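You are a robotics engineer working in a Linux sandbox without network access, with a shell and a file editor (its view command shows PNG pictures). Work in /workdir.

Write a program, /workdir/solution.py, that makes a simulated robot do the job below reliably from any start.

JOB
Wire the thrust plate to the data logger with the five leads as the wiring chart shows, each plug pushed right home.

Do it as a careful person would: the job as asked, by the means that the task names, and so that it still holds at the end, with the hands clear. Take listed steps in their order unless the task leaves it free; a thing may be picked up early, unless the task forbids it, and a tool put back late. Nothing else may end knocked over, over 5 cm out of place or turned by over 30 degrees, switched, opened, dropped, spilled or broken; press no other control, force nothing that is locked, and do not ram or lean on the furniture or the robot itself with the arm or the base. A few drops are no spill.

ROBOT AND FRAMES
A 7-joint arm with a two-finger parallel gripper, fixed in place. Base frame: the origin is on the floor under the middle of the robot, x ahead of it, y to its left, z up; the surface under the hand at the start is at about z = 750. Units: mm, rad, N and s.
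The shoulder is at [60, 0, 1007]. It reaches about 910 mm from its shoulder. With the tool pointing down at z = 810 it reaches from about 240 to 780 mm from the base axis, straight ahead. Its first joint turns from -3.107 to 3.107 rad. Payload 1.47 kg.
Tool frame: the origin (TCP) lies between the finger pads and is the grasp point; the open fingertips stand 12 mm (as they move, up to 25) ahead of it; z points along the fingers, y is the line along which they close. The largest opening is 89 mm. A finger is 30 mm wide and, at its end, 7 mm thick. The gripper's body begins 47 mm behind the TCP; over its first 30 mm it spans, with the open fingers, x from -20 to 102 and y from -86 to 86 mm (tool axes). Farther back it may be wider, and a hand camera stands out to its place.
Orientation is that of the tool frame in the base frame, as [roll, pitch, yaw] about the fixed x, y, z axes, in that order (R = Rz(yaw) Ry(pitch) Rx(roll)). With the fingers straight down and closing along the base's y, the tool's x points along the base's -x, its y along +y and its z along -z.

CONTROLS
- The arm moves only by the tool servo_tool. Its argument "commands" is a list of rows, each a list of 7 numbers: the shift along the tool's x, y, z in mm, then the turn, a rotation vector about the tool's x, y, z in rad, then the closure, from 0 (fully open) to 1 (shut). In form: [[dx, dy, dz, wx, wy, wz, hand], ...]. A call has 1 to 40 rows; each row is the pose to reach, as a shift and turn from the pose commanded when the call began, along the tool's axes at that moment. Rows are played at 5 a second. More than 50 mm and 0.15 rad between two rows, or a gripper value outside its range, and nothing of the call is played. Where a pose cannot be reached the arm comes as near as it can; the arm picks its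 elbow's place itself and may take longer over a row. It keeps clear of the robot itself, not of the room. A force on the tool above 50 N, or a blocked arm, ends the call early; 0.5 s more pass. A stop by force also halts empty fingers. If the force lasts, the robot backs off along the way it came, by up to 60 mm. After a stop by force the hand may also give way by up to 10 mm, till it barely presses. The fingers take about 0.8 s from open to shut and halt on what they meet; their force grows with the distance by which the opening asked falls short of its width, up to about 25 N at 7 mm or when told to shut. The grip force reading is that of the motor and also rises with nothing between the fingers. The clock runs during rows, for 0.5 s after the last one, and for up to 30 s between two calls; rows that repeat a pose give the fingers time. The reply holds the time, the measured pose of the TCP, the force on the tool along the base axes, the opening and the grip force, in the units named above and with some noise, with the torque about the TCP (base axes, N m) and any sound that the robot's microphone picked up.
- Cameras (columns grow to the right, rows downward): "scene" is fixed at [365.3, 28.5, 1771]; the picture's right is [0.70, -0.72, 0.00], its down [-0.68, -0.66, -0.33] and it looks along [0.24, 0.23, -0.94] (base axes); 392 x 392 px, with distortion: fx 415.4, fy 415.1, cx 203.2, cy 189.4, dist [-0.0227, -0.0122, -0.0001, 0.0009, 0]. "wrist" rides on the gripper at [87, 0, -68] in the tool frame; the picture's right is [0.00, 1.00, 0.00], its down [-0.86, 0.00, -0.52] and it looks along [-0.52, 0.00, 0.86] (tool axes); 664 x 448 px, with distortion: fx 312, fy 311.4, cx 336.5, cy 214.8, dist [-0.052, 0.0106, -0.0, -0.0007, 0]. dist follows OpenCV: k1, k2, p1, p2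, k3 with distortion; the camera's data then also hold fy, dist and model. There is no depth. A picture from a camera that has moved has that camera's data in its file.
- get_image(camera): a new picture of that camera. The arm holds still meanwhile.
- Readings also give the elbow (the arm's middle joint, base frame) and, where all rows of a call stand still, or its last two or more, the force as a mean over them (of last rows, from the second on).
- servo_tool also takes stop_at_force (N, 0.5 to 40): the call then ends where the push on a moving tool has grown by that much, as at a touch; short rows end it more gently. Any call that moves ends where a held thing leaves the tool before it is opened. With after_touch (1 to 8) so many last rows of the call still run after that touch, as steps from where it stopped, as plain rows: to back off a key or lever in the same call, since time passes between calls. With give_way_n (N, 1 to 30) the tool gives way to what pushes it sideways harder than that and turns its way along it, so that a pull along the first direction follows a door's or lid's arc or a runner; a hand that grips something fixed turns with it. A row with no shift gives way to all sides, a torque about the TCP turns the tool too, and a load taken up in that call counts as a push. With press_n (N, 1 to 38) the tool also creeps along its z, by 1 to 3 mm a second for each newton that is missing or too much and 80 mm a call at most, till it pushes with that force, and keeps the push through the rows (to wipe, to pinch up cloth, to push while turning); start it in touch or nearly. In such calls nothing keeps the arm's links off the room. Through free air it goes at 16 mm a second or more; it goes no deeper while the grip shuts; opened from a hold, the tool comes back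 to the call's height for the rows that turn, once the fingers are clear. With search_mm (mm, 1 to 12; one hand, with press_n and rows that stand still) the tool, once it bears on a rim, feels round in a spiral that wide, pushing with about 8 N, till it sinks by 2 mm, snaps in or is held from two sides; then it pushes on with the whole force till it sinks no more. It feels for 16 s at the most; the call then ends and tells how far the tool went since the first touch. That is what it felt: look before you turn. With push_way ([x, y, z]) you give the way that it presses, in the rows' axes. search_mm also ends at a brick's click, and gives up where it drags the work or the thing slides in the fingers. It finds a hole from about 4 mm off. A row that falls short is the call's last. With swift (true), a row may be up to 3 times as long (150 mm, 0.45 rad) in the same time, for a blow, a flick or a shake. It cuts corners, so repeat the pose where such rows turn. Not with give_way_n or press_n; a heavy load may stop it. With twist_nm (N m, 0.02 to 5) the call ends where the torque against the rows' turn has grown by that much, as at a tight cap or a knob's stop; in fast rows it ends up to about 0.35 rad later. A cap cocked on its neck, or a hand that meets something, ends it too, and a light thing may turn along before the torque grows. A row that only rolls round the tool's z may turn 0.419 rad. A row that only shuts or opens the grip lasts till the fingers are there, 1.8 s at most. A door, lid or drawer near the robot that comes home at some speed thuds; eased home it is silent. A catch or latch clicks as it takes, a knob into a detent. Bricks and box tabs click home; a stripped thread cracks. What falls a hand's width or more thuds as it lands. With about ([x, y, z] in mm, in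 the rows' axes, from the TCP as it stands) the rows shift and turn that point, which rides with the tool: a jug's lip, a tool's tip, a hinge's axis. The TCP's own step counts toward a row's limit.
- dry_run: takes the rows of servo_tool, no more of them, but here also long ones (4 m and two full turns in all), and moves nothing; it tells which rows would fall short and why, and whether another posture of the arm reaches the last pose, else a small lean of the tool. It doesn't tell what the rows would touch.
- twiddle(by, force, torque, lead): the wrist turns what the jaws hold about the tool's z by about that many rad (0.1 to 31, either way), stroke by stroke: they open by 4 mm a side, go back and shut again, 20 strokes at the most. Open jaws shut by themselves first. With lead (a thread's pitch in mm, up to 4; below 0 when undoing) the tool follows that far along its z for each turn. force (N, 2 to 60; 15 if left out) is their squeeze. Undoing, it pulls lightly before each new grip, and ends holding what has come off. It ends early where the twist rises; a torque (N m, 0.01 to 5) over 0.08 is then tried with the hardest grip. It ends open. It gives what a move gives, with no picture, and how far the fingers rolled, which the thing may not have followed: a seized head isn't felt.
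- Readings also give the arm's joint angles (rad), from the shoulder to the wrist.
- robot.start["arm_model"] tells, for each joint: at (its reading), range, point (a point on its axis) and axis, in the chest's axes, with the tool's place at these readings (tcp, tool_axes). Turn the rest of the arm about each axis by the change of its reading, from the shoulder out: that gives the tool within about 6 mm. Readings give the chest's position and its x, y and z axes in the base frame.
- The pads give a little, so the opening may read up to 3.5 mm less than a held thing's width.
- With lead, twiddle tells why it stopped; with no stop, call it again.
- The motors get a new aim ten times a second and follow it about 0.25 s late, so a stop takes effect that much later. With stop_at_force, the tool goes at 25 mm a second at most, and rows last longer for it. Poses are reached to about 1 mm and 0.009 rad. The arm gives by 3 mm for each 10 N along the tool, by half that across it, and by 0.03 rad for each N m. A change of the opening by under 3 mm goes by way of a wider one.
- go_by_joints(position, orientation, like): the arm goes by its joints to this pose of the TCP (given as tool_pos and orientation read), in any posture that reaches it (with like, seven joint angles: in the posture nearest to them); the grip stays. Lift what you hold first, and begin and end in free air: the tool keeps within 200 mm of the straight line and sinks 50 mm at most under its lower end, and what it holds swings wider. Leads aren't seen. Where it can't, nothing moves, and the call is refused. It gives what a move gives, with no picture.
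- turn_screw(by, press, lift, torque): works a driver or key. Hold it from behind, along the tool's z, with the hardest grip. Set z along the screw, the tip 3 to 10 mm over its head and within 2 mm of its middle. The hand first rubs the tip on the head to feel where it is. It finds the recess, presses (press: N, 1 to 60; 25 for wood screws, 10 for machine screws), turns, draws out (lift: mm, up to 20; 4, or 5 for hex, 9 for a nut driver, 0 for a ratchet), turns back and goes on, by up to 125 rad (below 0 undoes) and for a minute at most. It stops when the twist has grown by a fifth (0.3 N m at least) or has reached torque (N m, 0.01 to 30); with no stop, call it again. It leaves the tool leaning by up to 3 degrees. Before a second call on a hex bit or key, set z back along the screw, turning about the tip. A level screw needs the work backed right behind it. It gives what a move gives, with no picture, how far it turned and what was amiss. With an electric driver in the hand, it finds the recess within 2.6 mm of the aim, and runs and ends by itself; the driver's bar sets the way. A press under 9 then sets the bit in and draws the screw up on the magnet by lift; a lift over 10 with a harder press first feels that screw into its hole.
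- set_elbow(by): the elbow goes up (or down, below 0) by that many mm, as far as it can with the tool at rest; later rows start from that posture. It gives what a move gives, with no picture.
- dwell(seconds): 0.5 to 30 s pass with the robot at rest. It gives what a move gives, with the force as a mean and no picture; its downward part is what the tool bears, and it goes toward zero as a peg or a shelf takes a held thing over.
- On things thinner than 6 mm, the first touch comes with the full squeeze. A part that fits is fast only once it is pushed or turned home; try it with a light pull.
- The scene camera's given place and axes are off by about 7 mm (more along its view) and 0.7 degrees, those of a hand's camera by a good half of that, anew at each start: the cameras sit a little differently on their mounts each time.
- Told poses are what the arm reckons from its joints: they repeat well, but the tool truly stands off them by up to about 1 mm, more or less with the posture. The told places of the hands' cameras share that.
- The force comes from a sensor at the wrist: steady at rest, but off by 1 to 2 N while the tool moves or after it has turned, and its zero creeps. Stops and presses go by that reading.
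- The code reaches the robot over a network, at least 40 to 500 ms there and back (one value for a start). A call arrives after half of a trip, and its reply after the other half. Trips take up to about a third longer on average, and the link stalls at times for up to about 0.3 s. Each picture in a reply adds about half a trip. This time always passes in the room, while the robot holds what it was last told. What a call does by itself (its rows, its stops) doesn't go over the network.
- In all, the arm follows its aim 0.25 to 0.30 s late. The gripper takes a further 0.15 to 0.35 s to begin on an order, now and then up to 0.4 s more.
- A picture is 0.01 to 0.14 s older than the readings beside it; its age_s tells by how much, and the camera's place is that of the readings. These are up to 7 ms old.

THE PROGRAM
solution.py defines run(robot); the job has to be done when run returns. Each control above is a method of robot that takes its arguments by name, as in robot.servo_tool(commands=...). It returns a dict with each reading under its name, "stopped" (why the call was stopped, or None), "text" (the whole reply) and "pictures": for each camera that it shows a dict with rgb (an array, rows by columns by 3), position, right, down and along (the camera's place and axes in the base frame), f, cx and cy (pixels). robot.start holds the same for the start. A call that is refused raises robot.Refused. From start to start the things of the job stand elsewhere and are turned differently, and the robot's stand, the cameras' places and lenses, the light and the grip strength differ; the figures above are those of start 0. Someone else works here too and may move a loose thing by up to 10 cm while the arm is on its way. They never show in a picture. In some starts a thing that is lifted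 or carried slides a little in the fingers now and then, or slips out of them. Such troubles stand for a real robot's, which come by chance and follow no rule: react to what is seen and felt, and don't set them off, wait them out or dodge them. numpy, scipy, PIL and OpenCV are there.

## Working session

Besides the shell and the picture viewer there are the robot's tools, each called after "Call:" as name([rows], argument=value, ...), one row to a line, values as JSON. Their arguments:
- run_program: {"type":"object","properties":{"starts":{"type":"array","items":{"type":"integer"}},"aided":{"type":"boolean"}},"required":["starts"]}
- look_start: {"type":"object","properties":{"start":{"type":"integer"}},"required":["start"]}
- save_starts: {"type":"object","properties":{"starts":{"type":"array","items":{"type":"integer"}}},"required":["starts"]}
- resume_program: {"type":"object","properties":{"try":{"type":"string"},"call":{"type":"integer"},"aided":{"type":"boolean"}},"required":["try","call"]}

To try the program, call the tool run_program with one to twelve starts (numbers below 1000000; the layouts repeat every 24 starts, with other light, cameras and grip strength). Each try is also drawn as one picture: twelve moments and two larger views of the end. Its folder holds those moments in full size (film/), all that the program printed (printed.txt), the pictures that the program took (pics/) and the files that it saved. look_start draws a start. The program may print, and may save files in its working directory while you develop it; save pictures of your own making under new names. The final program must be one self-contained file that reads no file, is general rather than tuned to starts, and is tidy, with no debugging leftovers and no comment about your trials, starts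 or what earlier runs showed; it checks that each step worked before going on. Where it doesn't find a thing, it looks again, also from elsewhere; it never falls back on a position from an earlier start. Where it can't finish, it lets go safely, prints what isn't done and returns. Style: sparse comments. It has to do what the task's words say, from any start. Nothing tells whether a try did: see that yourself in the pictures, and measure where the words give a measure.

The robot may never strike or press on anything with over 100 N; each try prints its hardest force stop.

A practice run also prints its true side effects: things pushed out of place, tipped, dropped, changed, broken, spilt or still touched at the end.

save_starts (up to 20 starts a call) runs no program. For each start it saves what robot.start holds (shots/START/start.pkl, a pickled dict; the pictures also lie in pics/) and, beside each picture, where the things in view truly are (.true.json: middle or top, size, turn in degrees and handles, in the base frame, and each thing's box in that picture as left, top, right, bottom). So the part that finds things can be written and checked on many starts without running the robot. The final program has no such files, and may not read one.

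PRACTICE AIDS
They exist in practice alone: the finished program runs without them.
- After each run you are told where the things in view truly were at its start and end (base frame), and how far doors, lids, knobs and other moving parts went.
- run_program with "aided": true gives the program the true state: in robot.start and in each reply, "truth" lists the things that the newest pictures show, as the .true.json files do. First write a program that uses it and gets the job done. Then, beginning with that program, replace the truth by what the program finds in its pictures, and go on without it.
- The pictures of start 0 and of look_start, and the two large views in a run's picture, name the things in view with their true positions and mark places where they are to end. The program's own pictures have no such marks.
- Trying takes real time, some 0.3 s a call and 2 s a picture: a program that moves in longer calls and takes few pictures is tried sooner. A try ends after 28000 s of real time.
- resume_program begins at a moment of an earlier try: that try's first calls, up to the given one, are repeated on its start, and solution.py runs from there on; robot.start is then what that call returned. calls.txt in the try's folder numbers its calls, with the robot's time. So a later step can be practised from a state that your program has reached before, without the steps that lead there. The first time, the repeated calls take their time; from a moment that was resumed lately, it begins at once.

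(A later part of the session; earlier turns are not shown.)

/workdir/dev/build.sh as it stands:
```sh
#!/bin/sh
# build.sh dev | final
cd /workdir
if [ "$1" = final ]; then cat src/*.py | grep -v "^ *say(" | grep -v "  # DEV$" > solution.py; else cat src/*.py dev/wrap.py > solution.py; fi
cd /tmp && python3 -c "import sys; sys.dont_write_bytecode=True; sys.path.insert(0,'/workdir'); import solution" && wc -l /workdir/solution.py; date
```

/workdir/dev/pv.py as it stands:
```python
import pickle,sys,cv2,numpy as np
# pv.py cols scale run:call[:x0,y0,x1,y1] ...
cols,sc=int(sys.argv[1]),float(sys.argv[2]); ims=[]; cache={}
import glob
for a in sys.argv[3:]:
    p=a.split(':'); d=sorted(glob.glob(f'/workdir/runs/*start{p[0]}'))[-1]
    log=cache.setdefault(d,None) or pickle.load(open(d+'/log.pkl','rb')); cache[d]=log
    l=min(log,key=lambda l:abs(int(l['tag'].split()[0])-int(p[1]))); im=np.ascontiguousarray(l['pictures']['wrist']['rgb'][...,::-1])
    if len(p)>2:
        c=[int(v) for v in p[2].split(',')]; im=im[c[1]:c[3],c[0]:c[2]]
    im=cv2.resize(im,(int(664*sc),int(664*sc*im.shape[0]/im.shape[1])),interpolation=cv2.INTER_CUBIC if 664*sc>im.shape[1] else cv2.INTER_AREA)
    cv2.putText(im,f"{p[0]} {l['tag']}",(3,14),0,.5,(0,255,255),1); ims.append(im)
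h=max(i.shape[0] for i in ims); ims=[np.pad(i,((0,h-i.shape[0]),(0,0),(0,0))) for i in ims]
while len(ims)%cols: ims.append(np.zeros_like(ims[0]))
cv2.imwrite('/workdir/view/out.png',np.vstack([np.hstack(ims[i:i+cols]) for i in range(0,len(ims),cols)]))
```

Call:
run_program(starts=[479,503,527,551,575,599])

```text
start 479: the program ran to its end; ended at 508 s after 211 calls; force stops 1, the hardest at 50 N; side effects: none; picture: runs/029_start479/film.png
truly, at the start (base frame, mm): white lead middle [521.0, 181.0, 755.0]; white plug middle [528.0, 372.0, 757.0], turned 176.0 degrees; white plug middle [564.0, 3.0, 758.0], turned 34.0 degrees; red lead middle [533.0, 208.0, 753.0]; red plug middle [553.0, 499.0, 757.0], turned 177.0 degrees; red plug middle [528.0, -83.0, 757.0], turned 1.0 degrees; green lead middle [455.0, 290.0, 753.0]; green plug middle [456.0, 524.0, 757.0], turned 180.0 degrees; green plug middle [455.0, 55.0, 757.0], turned 0.0 degrees; blue lead middle [431.0, 259.0, 753.0]; blue plug middle [421.0, 553.0, 757.0], turned -178.0 degrees; blue plug middle [441.0, -35.0, 757.0], turned 2.0 degrees; yellow lead middle [383.0, 229.0, 753.0]; yellow plug middle [369.0, 463.0, 757.0], turned -177.0 degrees; yellow plug middle [396.0, -5.0, 757.0], turned 3.0 degrees
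truly, at the end (base frame, mm): white lead middle [473.0, 215.0, 768.0]; white plug middle [567.0, 296.0, 784.0], turned 90.0 degrees; white plug middle [566.0, 184.0, 785.0], turned 91.0 degrees; red lead middle [471.0, 281.0, 763.0]; red plug middle [568.0, 504.0, 784.0], turned 91.0 degrees; red plug middle [569.0, 80.0, 784.0], turned 90.0 degrees; green lead middle [478.0, 193.0, 765.0]; green plug middle [569.0, 348.0, 784.0], turned 90.0 degrees; green plug middle [568.0, 28.0, 785.0], turned 90.0 degrees; blue lead middle [460.0, 185.0, 763.0]; blue plug middle [568.0, 400.0, 785.0], turned 90.0 degrees; blue plug middle [568.0, -24.0, 784.0], turned 90.0 degrees; yellow lead middle [476.0, 288.0, 770.0]; yellow plug middle [568.0, 452.0, 785.0], turned 90.0 degrees; yellow plug middle [568.0, 132.0, 784.0], turned 90.0 degrees

start 503: the program ran to its end; ended at 498 s after 211 calls; force stops 0; side effects: none; picture: runs/029_start503/film.png
truly, at the start (base frame, mm): white lead middle [521.0, 181.0, 755.0]; white plug middle [528.0, 372.0, 757.0], turned 176.0 degrees; white plug middle [564.0, 3.0, 758.0], turned 34.0 degrees; red lead middle [533.0, 208.0, 753.0]; red plug middle [553.0, 499.0, 757.0], turned 177.0 degrees; red plug middle [528.0, -83.0, 757.0], turned 1.0 degrees; green lead middle [455.0, 290.0, 753.0]; green plug middle [456.0, 524.0, 757.0], turned 180.0 degrees; green plug middle [455.0, 55.0, 757.0], turned 0.0 degrees; blue lead middle [431.0, 259.0, 753.0]; blue plug middle [421.0, 553.0, 757.0], turned -178.0 degrees; blue plug middle [441.0, -35.0, 757.0], turned 2.0 degrees; yellow lead middle [383.0, 229.0, 753.0]; yellow plug middle [369.0, 463.0, 757.0], turned -177.0 degrees; yellow plug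 middle [396.0, -5.0, 757.0], turned 3.0 degrees
truly, at the end (base frame, mm): white lead middle [473.0, 216.0, 768.0]; white plug middle [567.0, 296.0, 784.0], turned 90.0 degrees; white plug middle [566.0, 184.0, 785.0], turned 90.0 degrees; red lead middle [463.0, 288.0, 763.0]; red plug middle [568.0, 504.0, 784.0], turned 91.0 degrees; red plug middle [568.0, 80.0, 784.0], turned 90.0 degrees; green lead middle [474.0, 187.0, 771.0]; green plug middle [568.0, 348.0, 784.0], turned 91.0 degrees; green plug middle [568.0, 28.0, 784.0], turned 89.0 degrees; blue lead middle [459.0, 187.0, 764.0]; blue plug middle [568.0, 400.0, 785.0], turned 90.0 degrees; blue plug middle [568.0, -24.0, 785.0], turned 89.0 degrees; yellow lead middle [476.0, 288.0, 771.0]; yellow plug middle [568.0, 452.0, 785.0], turned 90.0 degrees; yellow plug middle [568.0, 132.0, 784.0], turned 90.0 degrees

start 527: the program ran to its end; ended at 444 s after 203 calls; force stops 0; side effects: none; picture: runs/029_start527/film.png
truly, at the start (base frame, mm): white lead middle [521.0, 181.0, 755.0]; white plug middle [528.0, 372.0, 757.0], turned 176.0 degrees; white plug middle [564.0, 4.0, 758.0], turned 34.0 degrees; red lead middle [533.0, 208.0, 753.0]; red plug middle [553.0, 499.0, 757.0], turned 177.0 degrees; red plug middle [528.0, -83.0, 757.0], turned 1.0 degrees; green lead middle [455.0, 290.0, 753.0]; green plug middle [455.0, 525.0, 757.0], turned 180.0 degrees; green plug middle [455.0, 56.0, 757.0], turned 0.0 degrees; blue lead middle [431.0, 259.0, 753.0]; blue plug middle [420.0, 553.0, 757.0], turned -178.0 degrees; blue plug middle [441.0, -35.0, 757.0], turned 2.0 degrees; yellow lead middle [383.0, 229.0, 753.0]; yellow plug middle [369.0,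 463.0, 757.0], turned -177.0 degrees; yellow plug middle [396.0, -5.0, 757.0], turned 3.0 degrees; mug middle [640.0, -320.0, 972.0], turned -120.0 degrees
truly, at the end (base frame, mm): white lead middle [471.0, 226.0, 777.0]; white plug middle [566.0, 296.0, 784.0], turned 90.0 degrees; white plug middle [566.0, 184.0, 784.0], turned 91.0 degrees; red lead middle [470.0, 281.0, 764.0]; red plug middle [568.0, 504.0, 785.0], turned 90.0 degrees; red plug middle [568.0, 80.0, 784.0], turned 89.0 degrees; green lead middle [479.0, 195.0, 765.0]; green plug middle [568.0, 348.0, 784.0], turned 90.0 degrees; green plug middle [568.0, 28.0, 785.0], turned 90.0 degrees; blue lead middle [458.0, 187.0, 764.0]; blue plug middle [568.0, 400.0, 785.0], turned 90.0 degrees; blue plug middle [568.0, -24.0, 784.0], turned 90.0 degrees; yellow lead middle [480.0, 277.0, 788.0]; yellow plug middle [568.0, 452.0, 785.0], turned 91.0 degrees; yellow plug middle [568.0, 132.0, 784.0], turned 90.0 degrees

start 551: the program ran to its end; ended at 454 s after 200 calls; force stops 0; side effects: none; picture: runs/029_start551/film.png
truly, at the start (base frame, mm): white lead middle [521.0, 181.0, 755.0]; white plug middle [528.0, 372.0, 757.0], turned 176.0 degrees; white plug middle [564.0, 3.0, 758.0], turned 34.0 degrees; red lead middle [533.0, 208.0, 753.0]; red plug middle [553.0, 499.0, 757.0], turned 177.0 degrees; red plug middle [528.0, -83.0, 757.0], turned 1.0 degrees; green lead middle [455.0, 290.0, 753.0]; green plug middle [456.0, 524.0, 757.0], turned 180.0 degrees; green plug middle [455.0, 55.0, 757.0], turned 0.0 degrees; blue lead middle [431.0, 259.0, 753.0]; blue plug middle [421.0, 553.0, 757.0], turned -178.0 degrees; blue plug middle [441.0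, -35.0, 757.0], turned 2.0 degrees; yellow lead middle [383.0, 229.0, 753.0]; yellow plug middle [369.0, 463.0, 757.0], turned -177.0 degrees; yellow plug middle [396.0, -5.0, 757.0], turned 3.0 degrees
truly, at the end (base frame, mm): white lead middle [473.0, 225.0, 774.0]; white plug middle [567.0, 296.0, 784.0], turned 90.0 degrees; white plug middle [566.0, 184.0, 785.0], turned 91.0 degrees; red lead middle [470.0, 284.0, 764.0]; red plug middle [569.0, 504.0, 784.0], turned 90.0 degrees; red plug middle [568.0, 80.0, 784.0], turned 89.0 degrees; green lead middle [479.0, 196.0, 765.0]; green plug middle [568.0, 348.0, 785.0], turned 90.0 degrees; green plug middle [568.0, 28.0, 785.0], turned 90.0 degrees; blue lead middle [460.0, 190.0, 763.0]; blue plug middle [569.0, 400.0, 784.0], turned 90.0 degrees; blue plug middle [568.0, -24.0, 784.0], turned 89.0 degrees; yellow lead middle [479.0, 278.0, 778.0]; yellow plug middle [568.0, 452.0, 785.0], turned 91.0 degrees; yellow plug middle [568.0, 132.0, 785.0], turned 90.0 degrees

start 575: the program ran to its end; ended at 487 s after 209 calls; force stops 0; side effects: none; picture: runs/029_start575/film.png
truly, at the start (base frame, mm): white lead middle [521.0, 181.0, 755.0]; white plug middle [528.0, 372.0, 757.0], turned 176.0 degrees; white plug middle [564.0, 3.0, 758.0], turned 34.0 degrees; red lead middle [533.0, 208.0, 753.0]; red plug middle [553.0, 499.0, 757.0], turned 177.0 degrees; red plug middle [528.0, -83.0, 757.0], turned 1.0 degrees; green lead middle [455.0, 290.0, 753.0]; green plug middle [456.0, 524.0, 757.0], turned 180.0 degrees; green plug middle [455.0, 55.0, 757.0], turned 0.0 degrees; blue lead middle [431.0, 259.0, 753.0]; blue plug middle [421.0, 553.0, 757.0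], turned -178.0 degrees; blue plug middle [441.0, -35.0, 757.0], turned 2.0 degrees; yellow lead middle [383.0, 229.0, 753.0]; yellow plug middle [369.0, 463.0, 757.0], turned -177.0 degrees; yellow plug middle [396.0, -5.0, 757.0], turned 3.0 degrees
truly, at the end (base frame, mm): white lead middle [473.0, 215.0, 768.0]; white plug middle [567.0, 296.0, 784.0], turned 90.0 degrees; white plug middle [566.0, 184.0, 785.0], turned 91.0 degrees; red lead middle [471.0, 281.0, 764.0]; red plug middle [568.0, 504.0, 784.0], turned 91.0 degrees; red plug middle [568.0, 80.0, 784.0], turned 90.0 degrees; green lead middle [478.0, 193.0, 765.0]; green plug middle [568.0, 348.0, 785.0], turned 90.0 degrees; green plug middle [568.0, 28.0, 785.0], turned 89.0 degrees; blue lead middle [459.0, 185.0, 763.0]; blue plug middle [568.0, 400.0, 785.0], turned 90.0 degrees; blue plug middle [568.0, -24.0, 784.0], turned 89.0 degrees; yellow lead middle [476.0, 289.0, 770.0]; yellow plug middle [568.0, 452.0, 785.0], turned 90.0 degrees; yellow plug middle [568.0, 132.0, 784.0], turned 90.0 degrees

start 599: the program ran to its end; ended at 486 s after 214 calls; force stops 0; side effects: none; picture: runs/029_start599/film.png
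truly, at the start (base frame, mm): white lead middle [521.0, 181.0, 755.0]; white plug middle [528.0, 372.0, 757.0], turned 176.0 degrees; white plug middle [564.0, 3.0, 758.0], turned 34.0 degrees; red lead middle [533.0, 208.0, 753.0]; red plug middle [553.0, 499.0, 757.0], turned 177.0 degrees; red plug middle [528.0, -83.0, 757.0], turned 1.0 degrees; green lead middle [455.0, 290.0, 753.0]; green plug middle [456.0, 524.0, 757.0], turned 180.0 degrees; green plug middle [455.0, 55.0, 757.0], turned 0.0 degrees; blue lead middle [431.0, 259.0, 753.0]; blue plug middle [421.0, 553.0, 757.0], turned -178.0 degrees; blue plug middle [441.0, -35.0, 757.0], turned 2.0 degrees; yellow lead middle [383.0, 229.0, 753.0]; yellow plug middle [369.0, 463.0, 757.0], turned -177.0 degrees; yellow plug middle [396.0, -5.0, 757.0], turned 3.0 degrees; mug middle [640.0, -320.0, 972.0], turned -120.0 degrees
truly, at the end (base frame, mm): white lead middle [471.0, 226.0, 775.0]; white plug middle [567.0, 296.0, 784.0], turned 90.0 degrees; white plug middle [567.0, 184.0, 784.0], turned 90.0 degrees; red lead middle [470.0, 282.0, 764.0]; red plug middle [568.0, 504.0, 785.0], turned 90.0 degrees; red plug middle [568.0, 80.0, 784.0], turned 90.0 degrees; green lead middle [479.0, 195.0, 765.0]; green plug middle [568.0, 348.0, 784.0], turned 90.0 degrees; green plug middle [568.0, 28.0, 785.0], turned 90.0 degrees; blue lead middle [458.0, 191.0, 765.0]; blue plug middle [568.0, 400.0, 785.0], turned 90.0 degrees; blue plug middle [568.0, -24.0, 784.0], turned 89.0 degrees; yellow lead middle [480.0, 276.0, 786.0]; yellow plug middle [568.0, 452.0, 785.0], turned 91.0 degrees; yellow plug middle [569.0, 132.0, 784.0], turned 90.0 degrees
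```

```bash
cd /workdir; python3 dev/sum.py 029 | cut -c1-700; for r in runs/02[1-9]_start*; do grep -H "force on the tool passed" $r/log.txt | sed -E 's/ q \[[^]]*\]//; s/  +/ /g; s/runs.//; s/.log.txt//' | cut -c1-170; done
```

```text
029_start479 508s w+@13 PUTDOWN | w+@26 TOW | r+@44 PINCH cable w2.8 | r+@54 | y-@70 | r-@85 | [89 part>move STOP the force on the tool change] SLIDE -0.9 | w-@94 | r-@109 | g+@124 | b-@139 | [143 part>move STOP the force on the tool change] SLIDE -0.9 | [144 part STOP the force on the tool passed] | g-@148 | b-@163 | b+@179 | y+@195
029_start503 497s w+@13 PUTDOWN | w+@26 TOW | r+@44 PINCH cable w2.7 | r+@54 | y-@70 | r-@85 | [89 part>move STOP the force on the tool change] SLIDE -0.2 | w-@94 | r-@109 | g+@124 | b-@139 | [143 part>move STOP the force on the tool change] SLIDE -0.5 | g-@148 | b-@163 | b+@179 | y+@195
029_start527 444s w+@13 PUTDOWN | w+@26 TOW | r+@44 PINCH cable w2.7 | r-@54 | [58 part>move STOP the force on the tool change] SLIDE -0.8 | w-@63 | r-@78 | r+@94 | g+@109 | g-@125 | b-@140 | b+@156 | y-@172 | y+@187
029_start551 453s w+@13 PUTDOWN | w+@26 TOW | r+@44 PINCH cable w3.0 | r+@54 | r-@70 | [74 part>move STOP the force on the tool change] SLIDE -0.1 | w-@79 | r-@94 | g+@109 | g-@124 | b-@139 | b+@154 | y-@169 | y+@184
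029_start575 486s w+@13 PUTDOWN | w+@26 TOW | r+@44 PINCH cable w3.1 | r+@54 | y-@70 | r-@85 | [89 part>move STOP the force on the tool change] SLIDE -0.3 | w-@94 | r-@109 | g+@124 | b-@139 | [143 part>move STOP the force on the tool change] SLIDE -0.2 | g-@148 | b-@163 | b+@178 | y+@193
029_start599 485s w+@13 PUTDOWN | w+@26 TOW | r+@44 PINCH cable w1.7 | r-@54 | [58 part>move STOP the force on the tool change] SLIDE -1.1 | w-@63 | r-@78 | r+@94 | g+@109 | g+@120 | g-@136 | b-@151 | b+@167 | y-@183 | y+@198
021_start263:92 take>grip t 213.8 [498.1 27.4 786.4] [-64.9 2.3 18.4] F [-0.2 0.2 4.9] w 14.4 stopped in row 1: the force on the tool passed its limit at 50 N (the readin
023_start334:140 take>grip t 309.3 [519.4 418.3 779.7] [78.1 2.2 0.4] F [ 1.8 -0.4 0.5] w 17.6 stopped in row 1: the force on the tool passed its limit at 50 N (the readi
027_start455:214 take>grip t 523.2 [471.2 271.2 783.6] [-69.6 30.2 -0.9] F [-1.2 -1.4 -2.2] w 4.8 stopped in row 1: the force on the tool passed its limit at 54 N (the re
029_start479:144 part t 351.5 [427.8 -33.4 788.8] [-87. -0. 0.1] F [0. 0.2 0. ] w 0.0 stopped in row 10: the force on the tool passed its limit at 50 N (the readings are 
```

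```bash
cd /workdir; sed -n '/^141 /,/^145 /p' runs/029_start479/log.txt | sed -E 's/ q \[[^]]*\]//; s/  +/ /g' | cut -c1-420; grep -h "^[0-9]* part t" runs/029*/log.txt | sed -E 's/ q \[[^]]*\]//; s/  +/ /g' | cut -c1-120;  python3 dev/pv.py 3 .72 479:141 479:145 479:148 503:141 503:145 503:148
```

```text
141 inspect>look_at PIC 38
142 part>move t 344.4 [440. -32.7 870.2] [-87. -0. 0.4] F [0. 0.2 0. ] w 0.0 
143 part>move t 348.8 [440. -32.2 788.8] [-87. -0. 0.1] F [ 0.1 -0.2 0.6] w 0.0 stopped in row 18: the force on the tool changed by as much as was asked; the commanded pose now lies on the row's line, as far along as the tool got {'stopped in row 18': "the force on the tool changed by as much as was asked; the commanded pose now lies on the row's line, as far along as the tool got"}
NOTE SLIDE -0.9
144 part t 351.5 [427.8 -33.4 788.8] [-87. -0. 0.1] F [0. 0.2 0. ] w 0.0 stopped in row 10: the force on the tool passed its limit at 50 N (the readings are from after the stop); the commanded pose is now the measured one {'stops so far': '1, the hardest at 50 N', 'stopped in row 10': 'the force on the tool passed its limit at 50 N (the readings are from after the stop); the commanded pose is now the measured one'}
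145 part PIC 39
90 part t 220.2 [478.4 11.5 788.9] [-64.8 0. 0.1] F [1.8 0.7 4.3] w 0.0 
144 part t 351.5 [427.8 -33.4 788.8] [-87. -0. 0.1] F [0. 0.2 0. ] w 0.0 stopped in row 10: the force on the tool passed
90 part t 221.0 [479.2 8.8 789.4] [-65.1 0.2 0.5] F [2. 0.6 4.2] w 0.0 
144 part t 346.2 [411.3 -34.6 789.4] [-86.6 -0.1 0.1] F [1.8 1.2 4.6] w 0.0 
59 part t 144.8 [479.4 7.2 790.6] [-69.3 -0.1 0.4] F [0.6 1.3 6.8] w 0.0 
75 part t 178.8 [477.7 8.7 789.5] [-65.2 -0. 0.4] F [1.5 0.6 3. ] w 0.0 
90 part t 217.4 [477.2 10.5 789.5] [-67.5 0.1 0. ] F [1.9 0.8 4.2] w 0.0 
144 part t 341.5 [410.5 -33.8 789.7] [-87. 0.1 0.3] F [2.2 0.2 4.1] w 0.0 
59 part t 147.1 [481.1 6.6 788.5] [-69.6 0.2 0.3] F [0.8 0.3 5.3] w 0.0 
```

View /workdir/view/out.png

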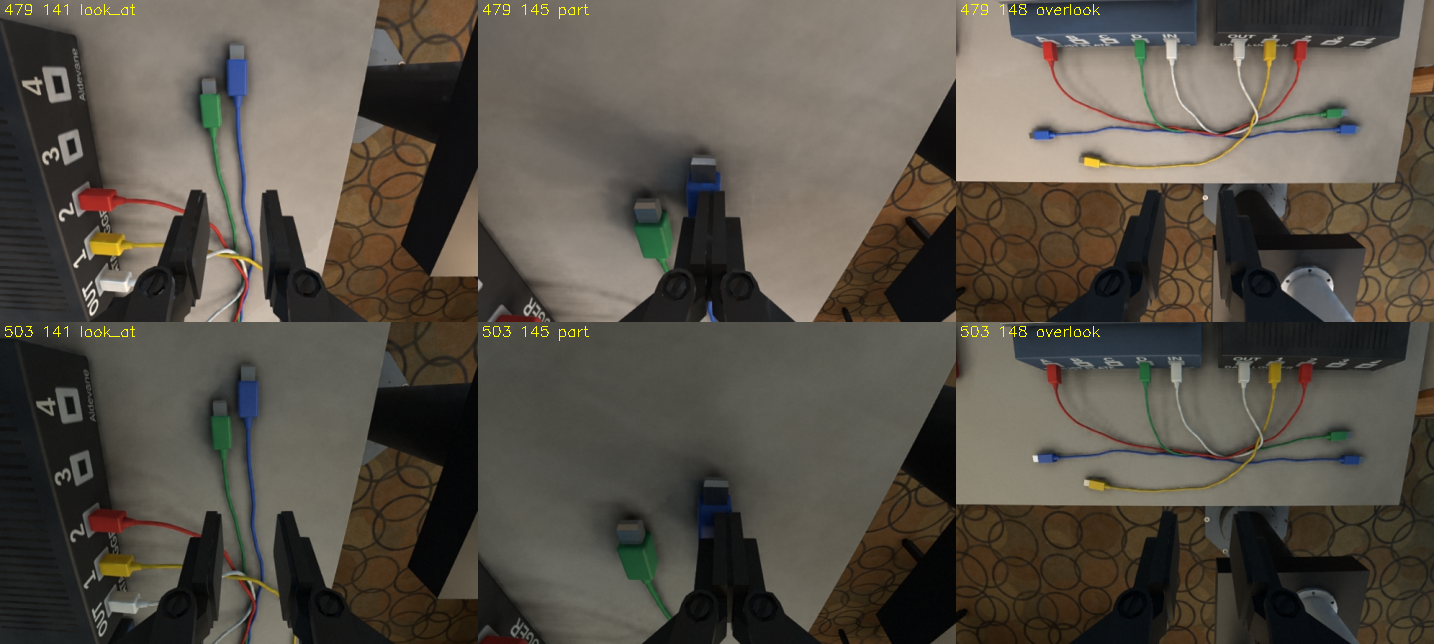

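```bash
cd /workdir; cp -r src dev/src_029; dev/build.sh final; awk 'length>120' solution.py; grep -n "say(\|DEV\|dev_\|truth\|open(\|pickle" solution.py; python3 -m pyflakes solution.py 2>&1 | head; grep -n "#" solution.py; cat src/c_chart.py; sed -n '/def assess/,/def connect/p' solution.py
```

```text
1216 /workdir/solution.py
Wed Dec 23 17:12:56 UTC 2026
python3.13: No module named pyflakes
121:# Sockets
245:# Wiring chart
330:# Plugs and cables
463:# Arm
582:# Grasps
761:# The job
983:            self.misses[item.key] += 1  # counts double, as a second look would show the same
1094:        if self.arm.near(grasp.pose, 3.5, .06):  # the fingers closed on nothing
1187:                arm.move(arm.pose.moved(-way * 25 / max(np.linalg.norm(way), 25)), step=10.)  # slacken what has caught


# Wiring chart

def chroma(rgb):
    rgb = np.asarray(rgb, np.float32)
    return (rgb - rgb.mean(-1, keepdims=True)) / (rgb.sum(-1, keepdims=True) + .25)


def lettering(ink):
    """The shape of some lettering, apart from its size, as a unit vector."""
    rows, cols = np.nonzero(ink > .5)
    if not len(rows):
        return np.zeros(24 * 24)
    ink = ink[rows.min():rows.max() + 1, cols.min():cols.max() + 1]
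    shape = cv2.GaussianBlur(cv2.resize(ink, (24, 24), interpolation=cv2.INTER_AREA), (0, 0), 1.3).ravel()
    return (shape - shape.mean()) / (np.linalg.norm(shape - shape.mean()) + 1e-6)


def likeness(shape, text):
    inks = [cv2.putText(np.zeros((100, 260), np.uint8), text, (15, 80), font, 2.6, 1, weight)
            for font, weight in ((cv2.FONT_HERSHEY_SIMPLEX, 11), (cv2.FONT_HERSHEY_COMPLEX, 8))]
    return max(shape @ lettering(ink.astype(np.float32)) for ink in inks)


def find_tiles(rgb):
    """The middles of dark tiles on a light ground."""
    paper = cv2.morphologyEx(cv2.GaussianBlur(rgb.min(2), (0, 0), 1), cv2.MORPH_CLOSE, np.ones((35, 35), np.uint8))
    dark = 2 * rgb.max(2) - rgb.min(2) < .72 * paper
    grey = np.ptp(rgb, axis=2) < .3 * paper
    solid = ndimage.binary_opening(ndimage.binary_fill_holes(dark) & grey, np.ones((3, 3))).astype(np.uint8)
    middles = []
    for outline in cv2.findContours(solid, cv2.RETR_EXTERNAL, cv2.CHAIN_APPROX_SIMPLE)[0]:
        middle, size, _ = cv2.minAreaRect(outline)
        area = cv2.contourArea(cv2.convexHull(outline))
        if 220 < area < 2500 and area > .8 * np.prod(size) and max(size) < 2.6 * min(size):
            middles.append(middle)
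    return np.array(middles)


def tile_columns(tiles):
    """The upright rows of five evenly spaced tiles, from left to right."""
    columns = []
    for top, bottom in product(tiles, repeat=2):
        if bottom[1] - top[1] > max(50, 2 * abs(bottom[0] - top[0])):
            misses = np.linalg.norm(np.linspace(top, bottom, 5)[:, None] - tiles, axis=2)
            if misses.min(1).max() < .06 * np.linalg.norm(bottom - top):
                columns.append(tiles[misses.argmin(1)])
    return sorted(columns, key=lambda column: column[2, 0])


def read_rows(rgb, tiles):
    places = np.array([(60. + 600 * column, 50. + 90 * row) for column in (0, 1) for row in range(5)])
    warp = cv2.findHomography(tiles, places)[0]
    if warp is None or np.abs(cv2.perspectiveTransform(tiles[None], warp)[0] - places).max() > 12:
        return None
    chart = cv2.warpPerspective(rgb, warp, (720, 460), flags=cv2.INTER_CUBIC)
    colours = [*TINTS, 'white']
    ideals = chroma([*TINTS.values(), (1, 1, 1)])
    wiring = {colour: {} for colour in colours}
    for x, bar in ((60, 160), (660, 560)):
        inks, tints = [], []
        for y in range(50, 450, 90):
            tile = chart[y - 30:y + 31, x - 54:x + 55].mean(2)
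            low, high = np.percentile(tile, [10, 97])
            inks.append(lettering(np.clip((tile - low) / (high - low + 1), 0, 1).astype(np.float32)))
            paper = chart[[y - 28, y + 28], bar - 20:bar + 21].mean((0, 1))
            tints.append(chroma(chart[y - 5:y + 6, bar - 20:bar + 21].mean((0, 1)) / paper))
        fits = {side: np.array([[likeness(ink, name) for name in names] for ink in inks])
                for side, names in SOCKET_NAMES.items()}
        side = max(fits, key=lambda side: fits[side].max(1).sum())
        numbers = fits[side].argmax(1)
        leads = np.linalg.norm(np.array(tints)[:, None] - ideals, axis=2).argmin(1)
        if len(set(numbers)) < 5 or len(set(leads)) < 5 or fits[side].max(1).min() < .55:
            return None
        for lead, number in zip(leads, numbers):
            wiring[colours[lead]][side] = int(number)
    return wiring if all(len(ends) == 2 for ends in wiring.values()) else None


def read_chart(view):
    """For each lead's colour its socket's number in either unit, or None; the view is upside down."""
    rgb = view.rgb[::-1, ::-1].astype(np.float32)
    readings = (read_rows(rgb, np.concatenate(pair)) for pair in combinations(tile_columns(find_tiles(rgb)), 2))
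    return next(filter(None, readings), None)
    def assess(self, item):
        """Work out a lying plug's socket and how the plug can be taken or moved."""
        plug = item.plug
        others = [other for other in self.loose if other is not item]
        item.partner = next((other for other in others if other.plug.colour == plug.colour), None)
        item.neighbours = [other.plug for other in others] + [self.homes[key] for key in self.gaps]
        span = plug.at - (item.partner.plug.at if item.partner else self.bench.middle)
        item.key = self.empty_sockets(plug.colour)[0 if span @ self.bench.left > 0 else -1]
        if item.partner:
            self.spans[plug.colour] = max(self.spans[plug.colour], np.linalg.norm(span))
        if self.misses[item.key] < 2:
            item.grasp = self.plan(item, item.view, plug)
        if item.awkward and self.slides[item.key] < 3:
            item.slide = plan_slide(self.arm, item.view, self.bench, plug, item.neighbours)
        if not item.grasp and self.misses[item.key] < 4:
            item.pinch = plan_pinch(self.arm, item.view, self.bench, plug, item.neighbours,
                                    np.clip(self.spans[plug.colour] - 170, 180, 260), self.missed_pinches)

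    def plan(self, item, view, plug):
        if self.attempts[item.key] < 4 and covered(view, plug, [self.homes[key] for key in self.gaps]):
            return None
        return plan_grasp(self.arm, view, self.bench, plug, self.homes[item.key], item.neighbours,
                          3 + self.attempts[item.key])

    def shading(self, item):
        """How much the plug, once in its socket, would hang over the plugs that still lie about."""
        home = self.homes[item.key]
        return sum(np.exp(-((other.plug.at - home.at) @ home.across / 50) ** 2) * (1 + other.awkward)
                   * np.interp(self.bench.depth(other.plug.at), [70, 190], [8, 0])
                   for other in self.loose if other is not item)

    def option(self, item):
        """What to do about a lying plug, and how late: those by the units go first, before others hang over them."""
        cost = (self.bench.depth(item.plug.at) / 25 + 2 * (abs(self.attempts[item.key] - 1) - 1)
                - 2 * len(self.anchors(item.key[0])))
        if item.slide:
            return cost - 3 + 3 * self.slides[item.key], self.part
        if item.grasp:
            urgent = item.partner and item.partner.stuck and self.bench.depth(item.partner.plug.at) < 110
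            return (cost + self.shading(item) * item.grasp.upright + min(item.grasp.cost, 6) / 2
                    - 10 * bool(urgent) - 25 * self.may_fall(item.key[0])), self.connect
        if item.pinch:
            return cost + np.interp(self.bench.distance(item.plug.at), [30, 60], [-4, 4]), self.drag
        return (cost + 30, self.haul) if self.can_haul(item.key) else (cost + 40, self.connect)

    def anchors(self, colour):
        """Where the lead comes out of the sockets that it is plugged into."""
        return [self.homes[key].at - 50 * self.homes[key].along for key in self.gaps if key[0] == colour]

    def may_fall(self, colour):
        """Whether a coloured lead has been pushed out to the table's edge."""
        before, now = (view.outermost(colour, self.bench) for view in (self.first_overview, self.overview))
        return colour in TINTS and now > max(before + 9, EDGE_DEPTH - 22)

    def can_haul(self, key):
        return key not in self.gaps and (key[0], -key[1]) in self.gaps and self.tows[key[0]] < 3

    def next_step(self):
        """Do the most fitting thing next; tells whether there was any."""
        for key in self.undone():
            if key in self.gaps and self.attempts[key] < PATIENCE:
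                self.attempts[key] += 3
                self.push_again(key)
                return True
        for item in self.loose:
            self.assess(item)
        unseen = [key for key in self.homes if self.can_haul(key) and all(item.key != key for item in self.loose)]
        options = ([(*self.option(item), item) for item in self.loose]
                   + [(np.inf, self.haul, Loose(self.homes[key], None, key)) for key in unseen])
        options = [option for option in options if self.attempts[option[2].key] < PATIENCE]
        if not options:
            return False
        _, action, item = min(options, key=lambda option: option[0])
        moved = action(item)
        self.attempts[item.key] += 1
        self.misses[item.key] = 0 if moved else self.misses[item.key] + 1
        return True

    def inspect(self, item):
        """A close view of a lying plug, and the plug as found in it."""
        view = self.look_at(item.plug.at, item.plug.yaw)
        near = (plug for plug in view.plugs(item.key[0]) if np.linalg.norm(plug.at - item.plug.at) < 30)
        return view, next(near, None)

    def connect(self, item):
```

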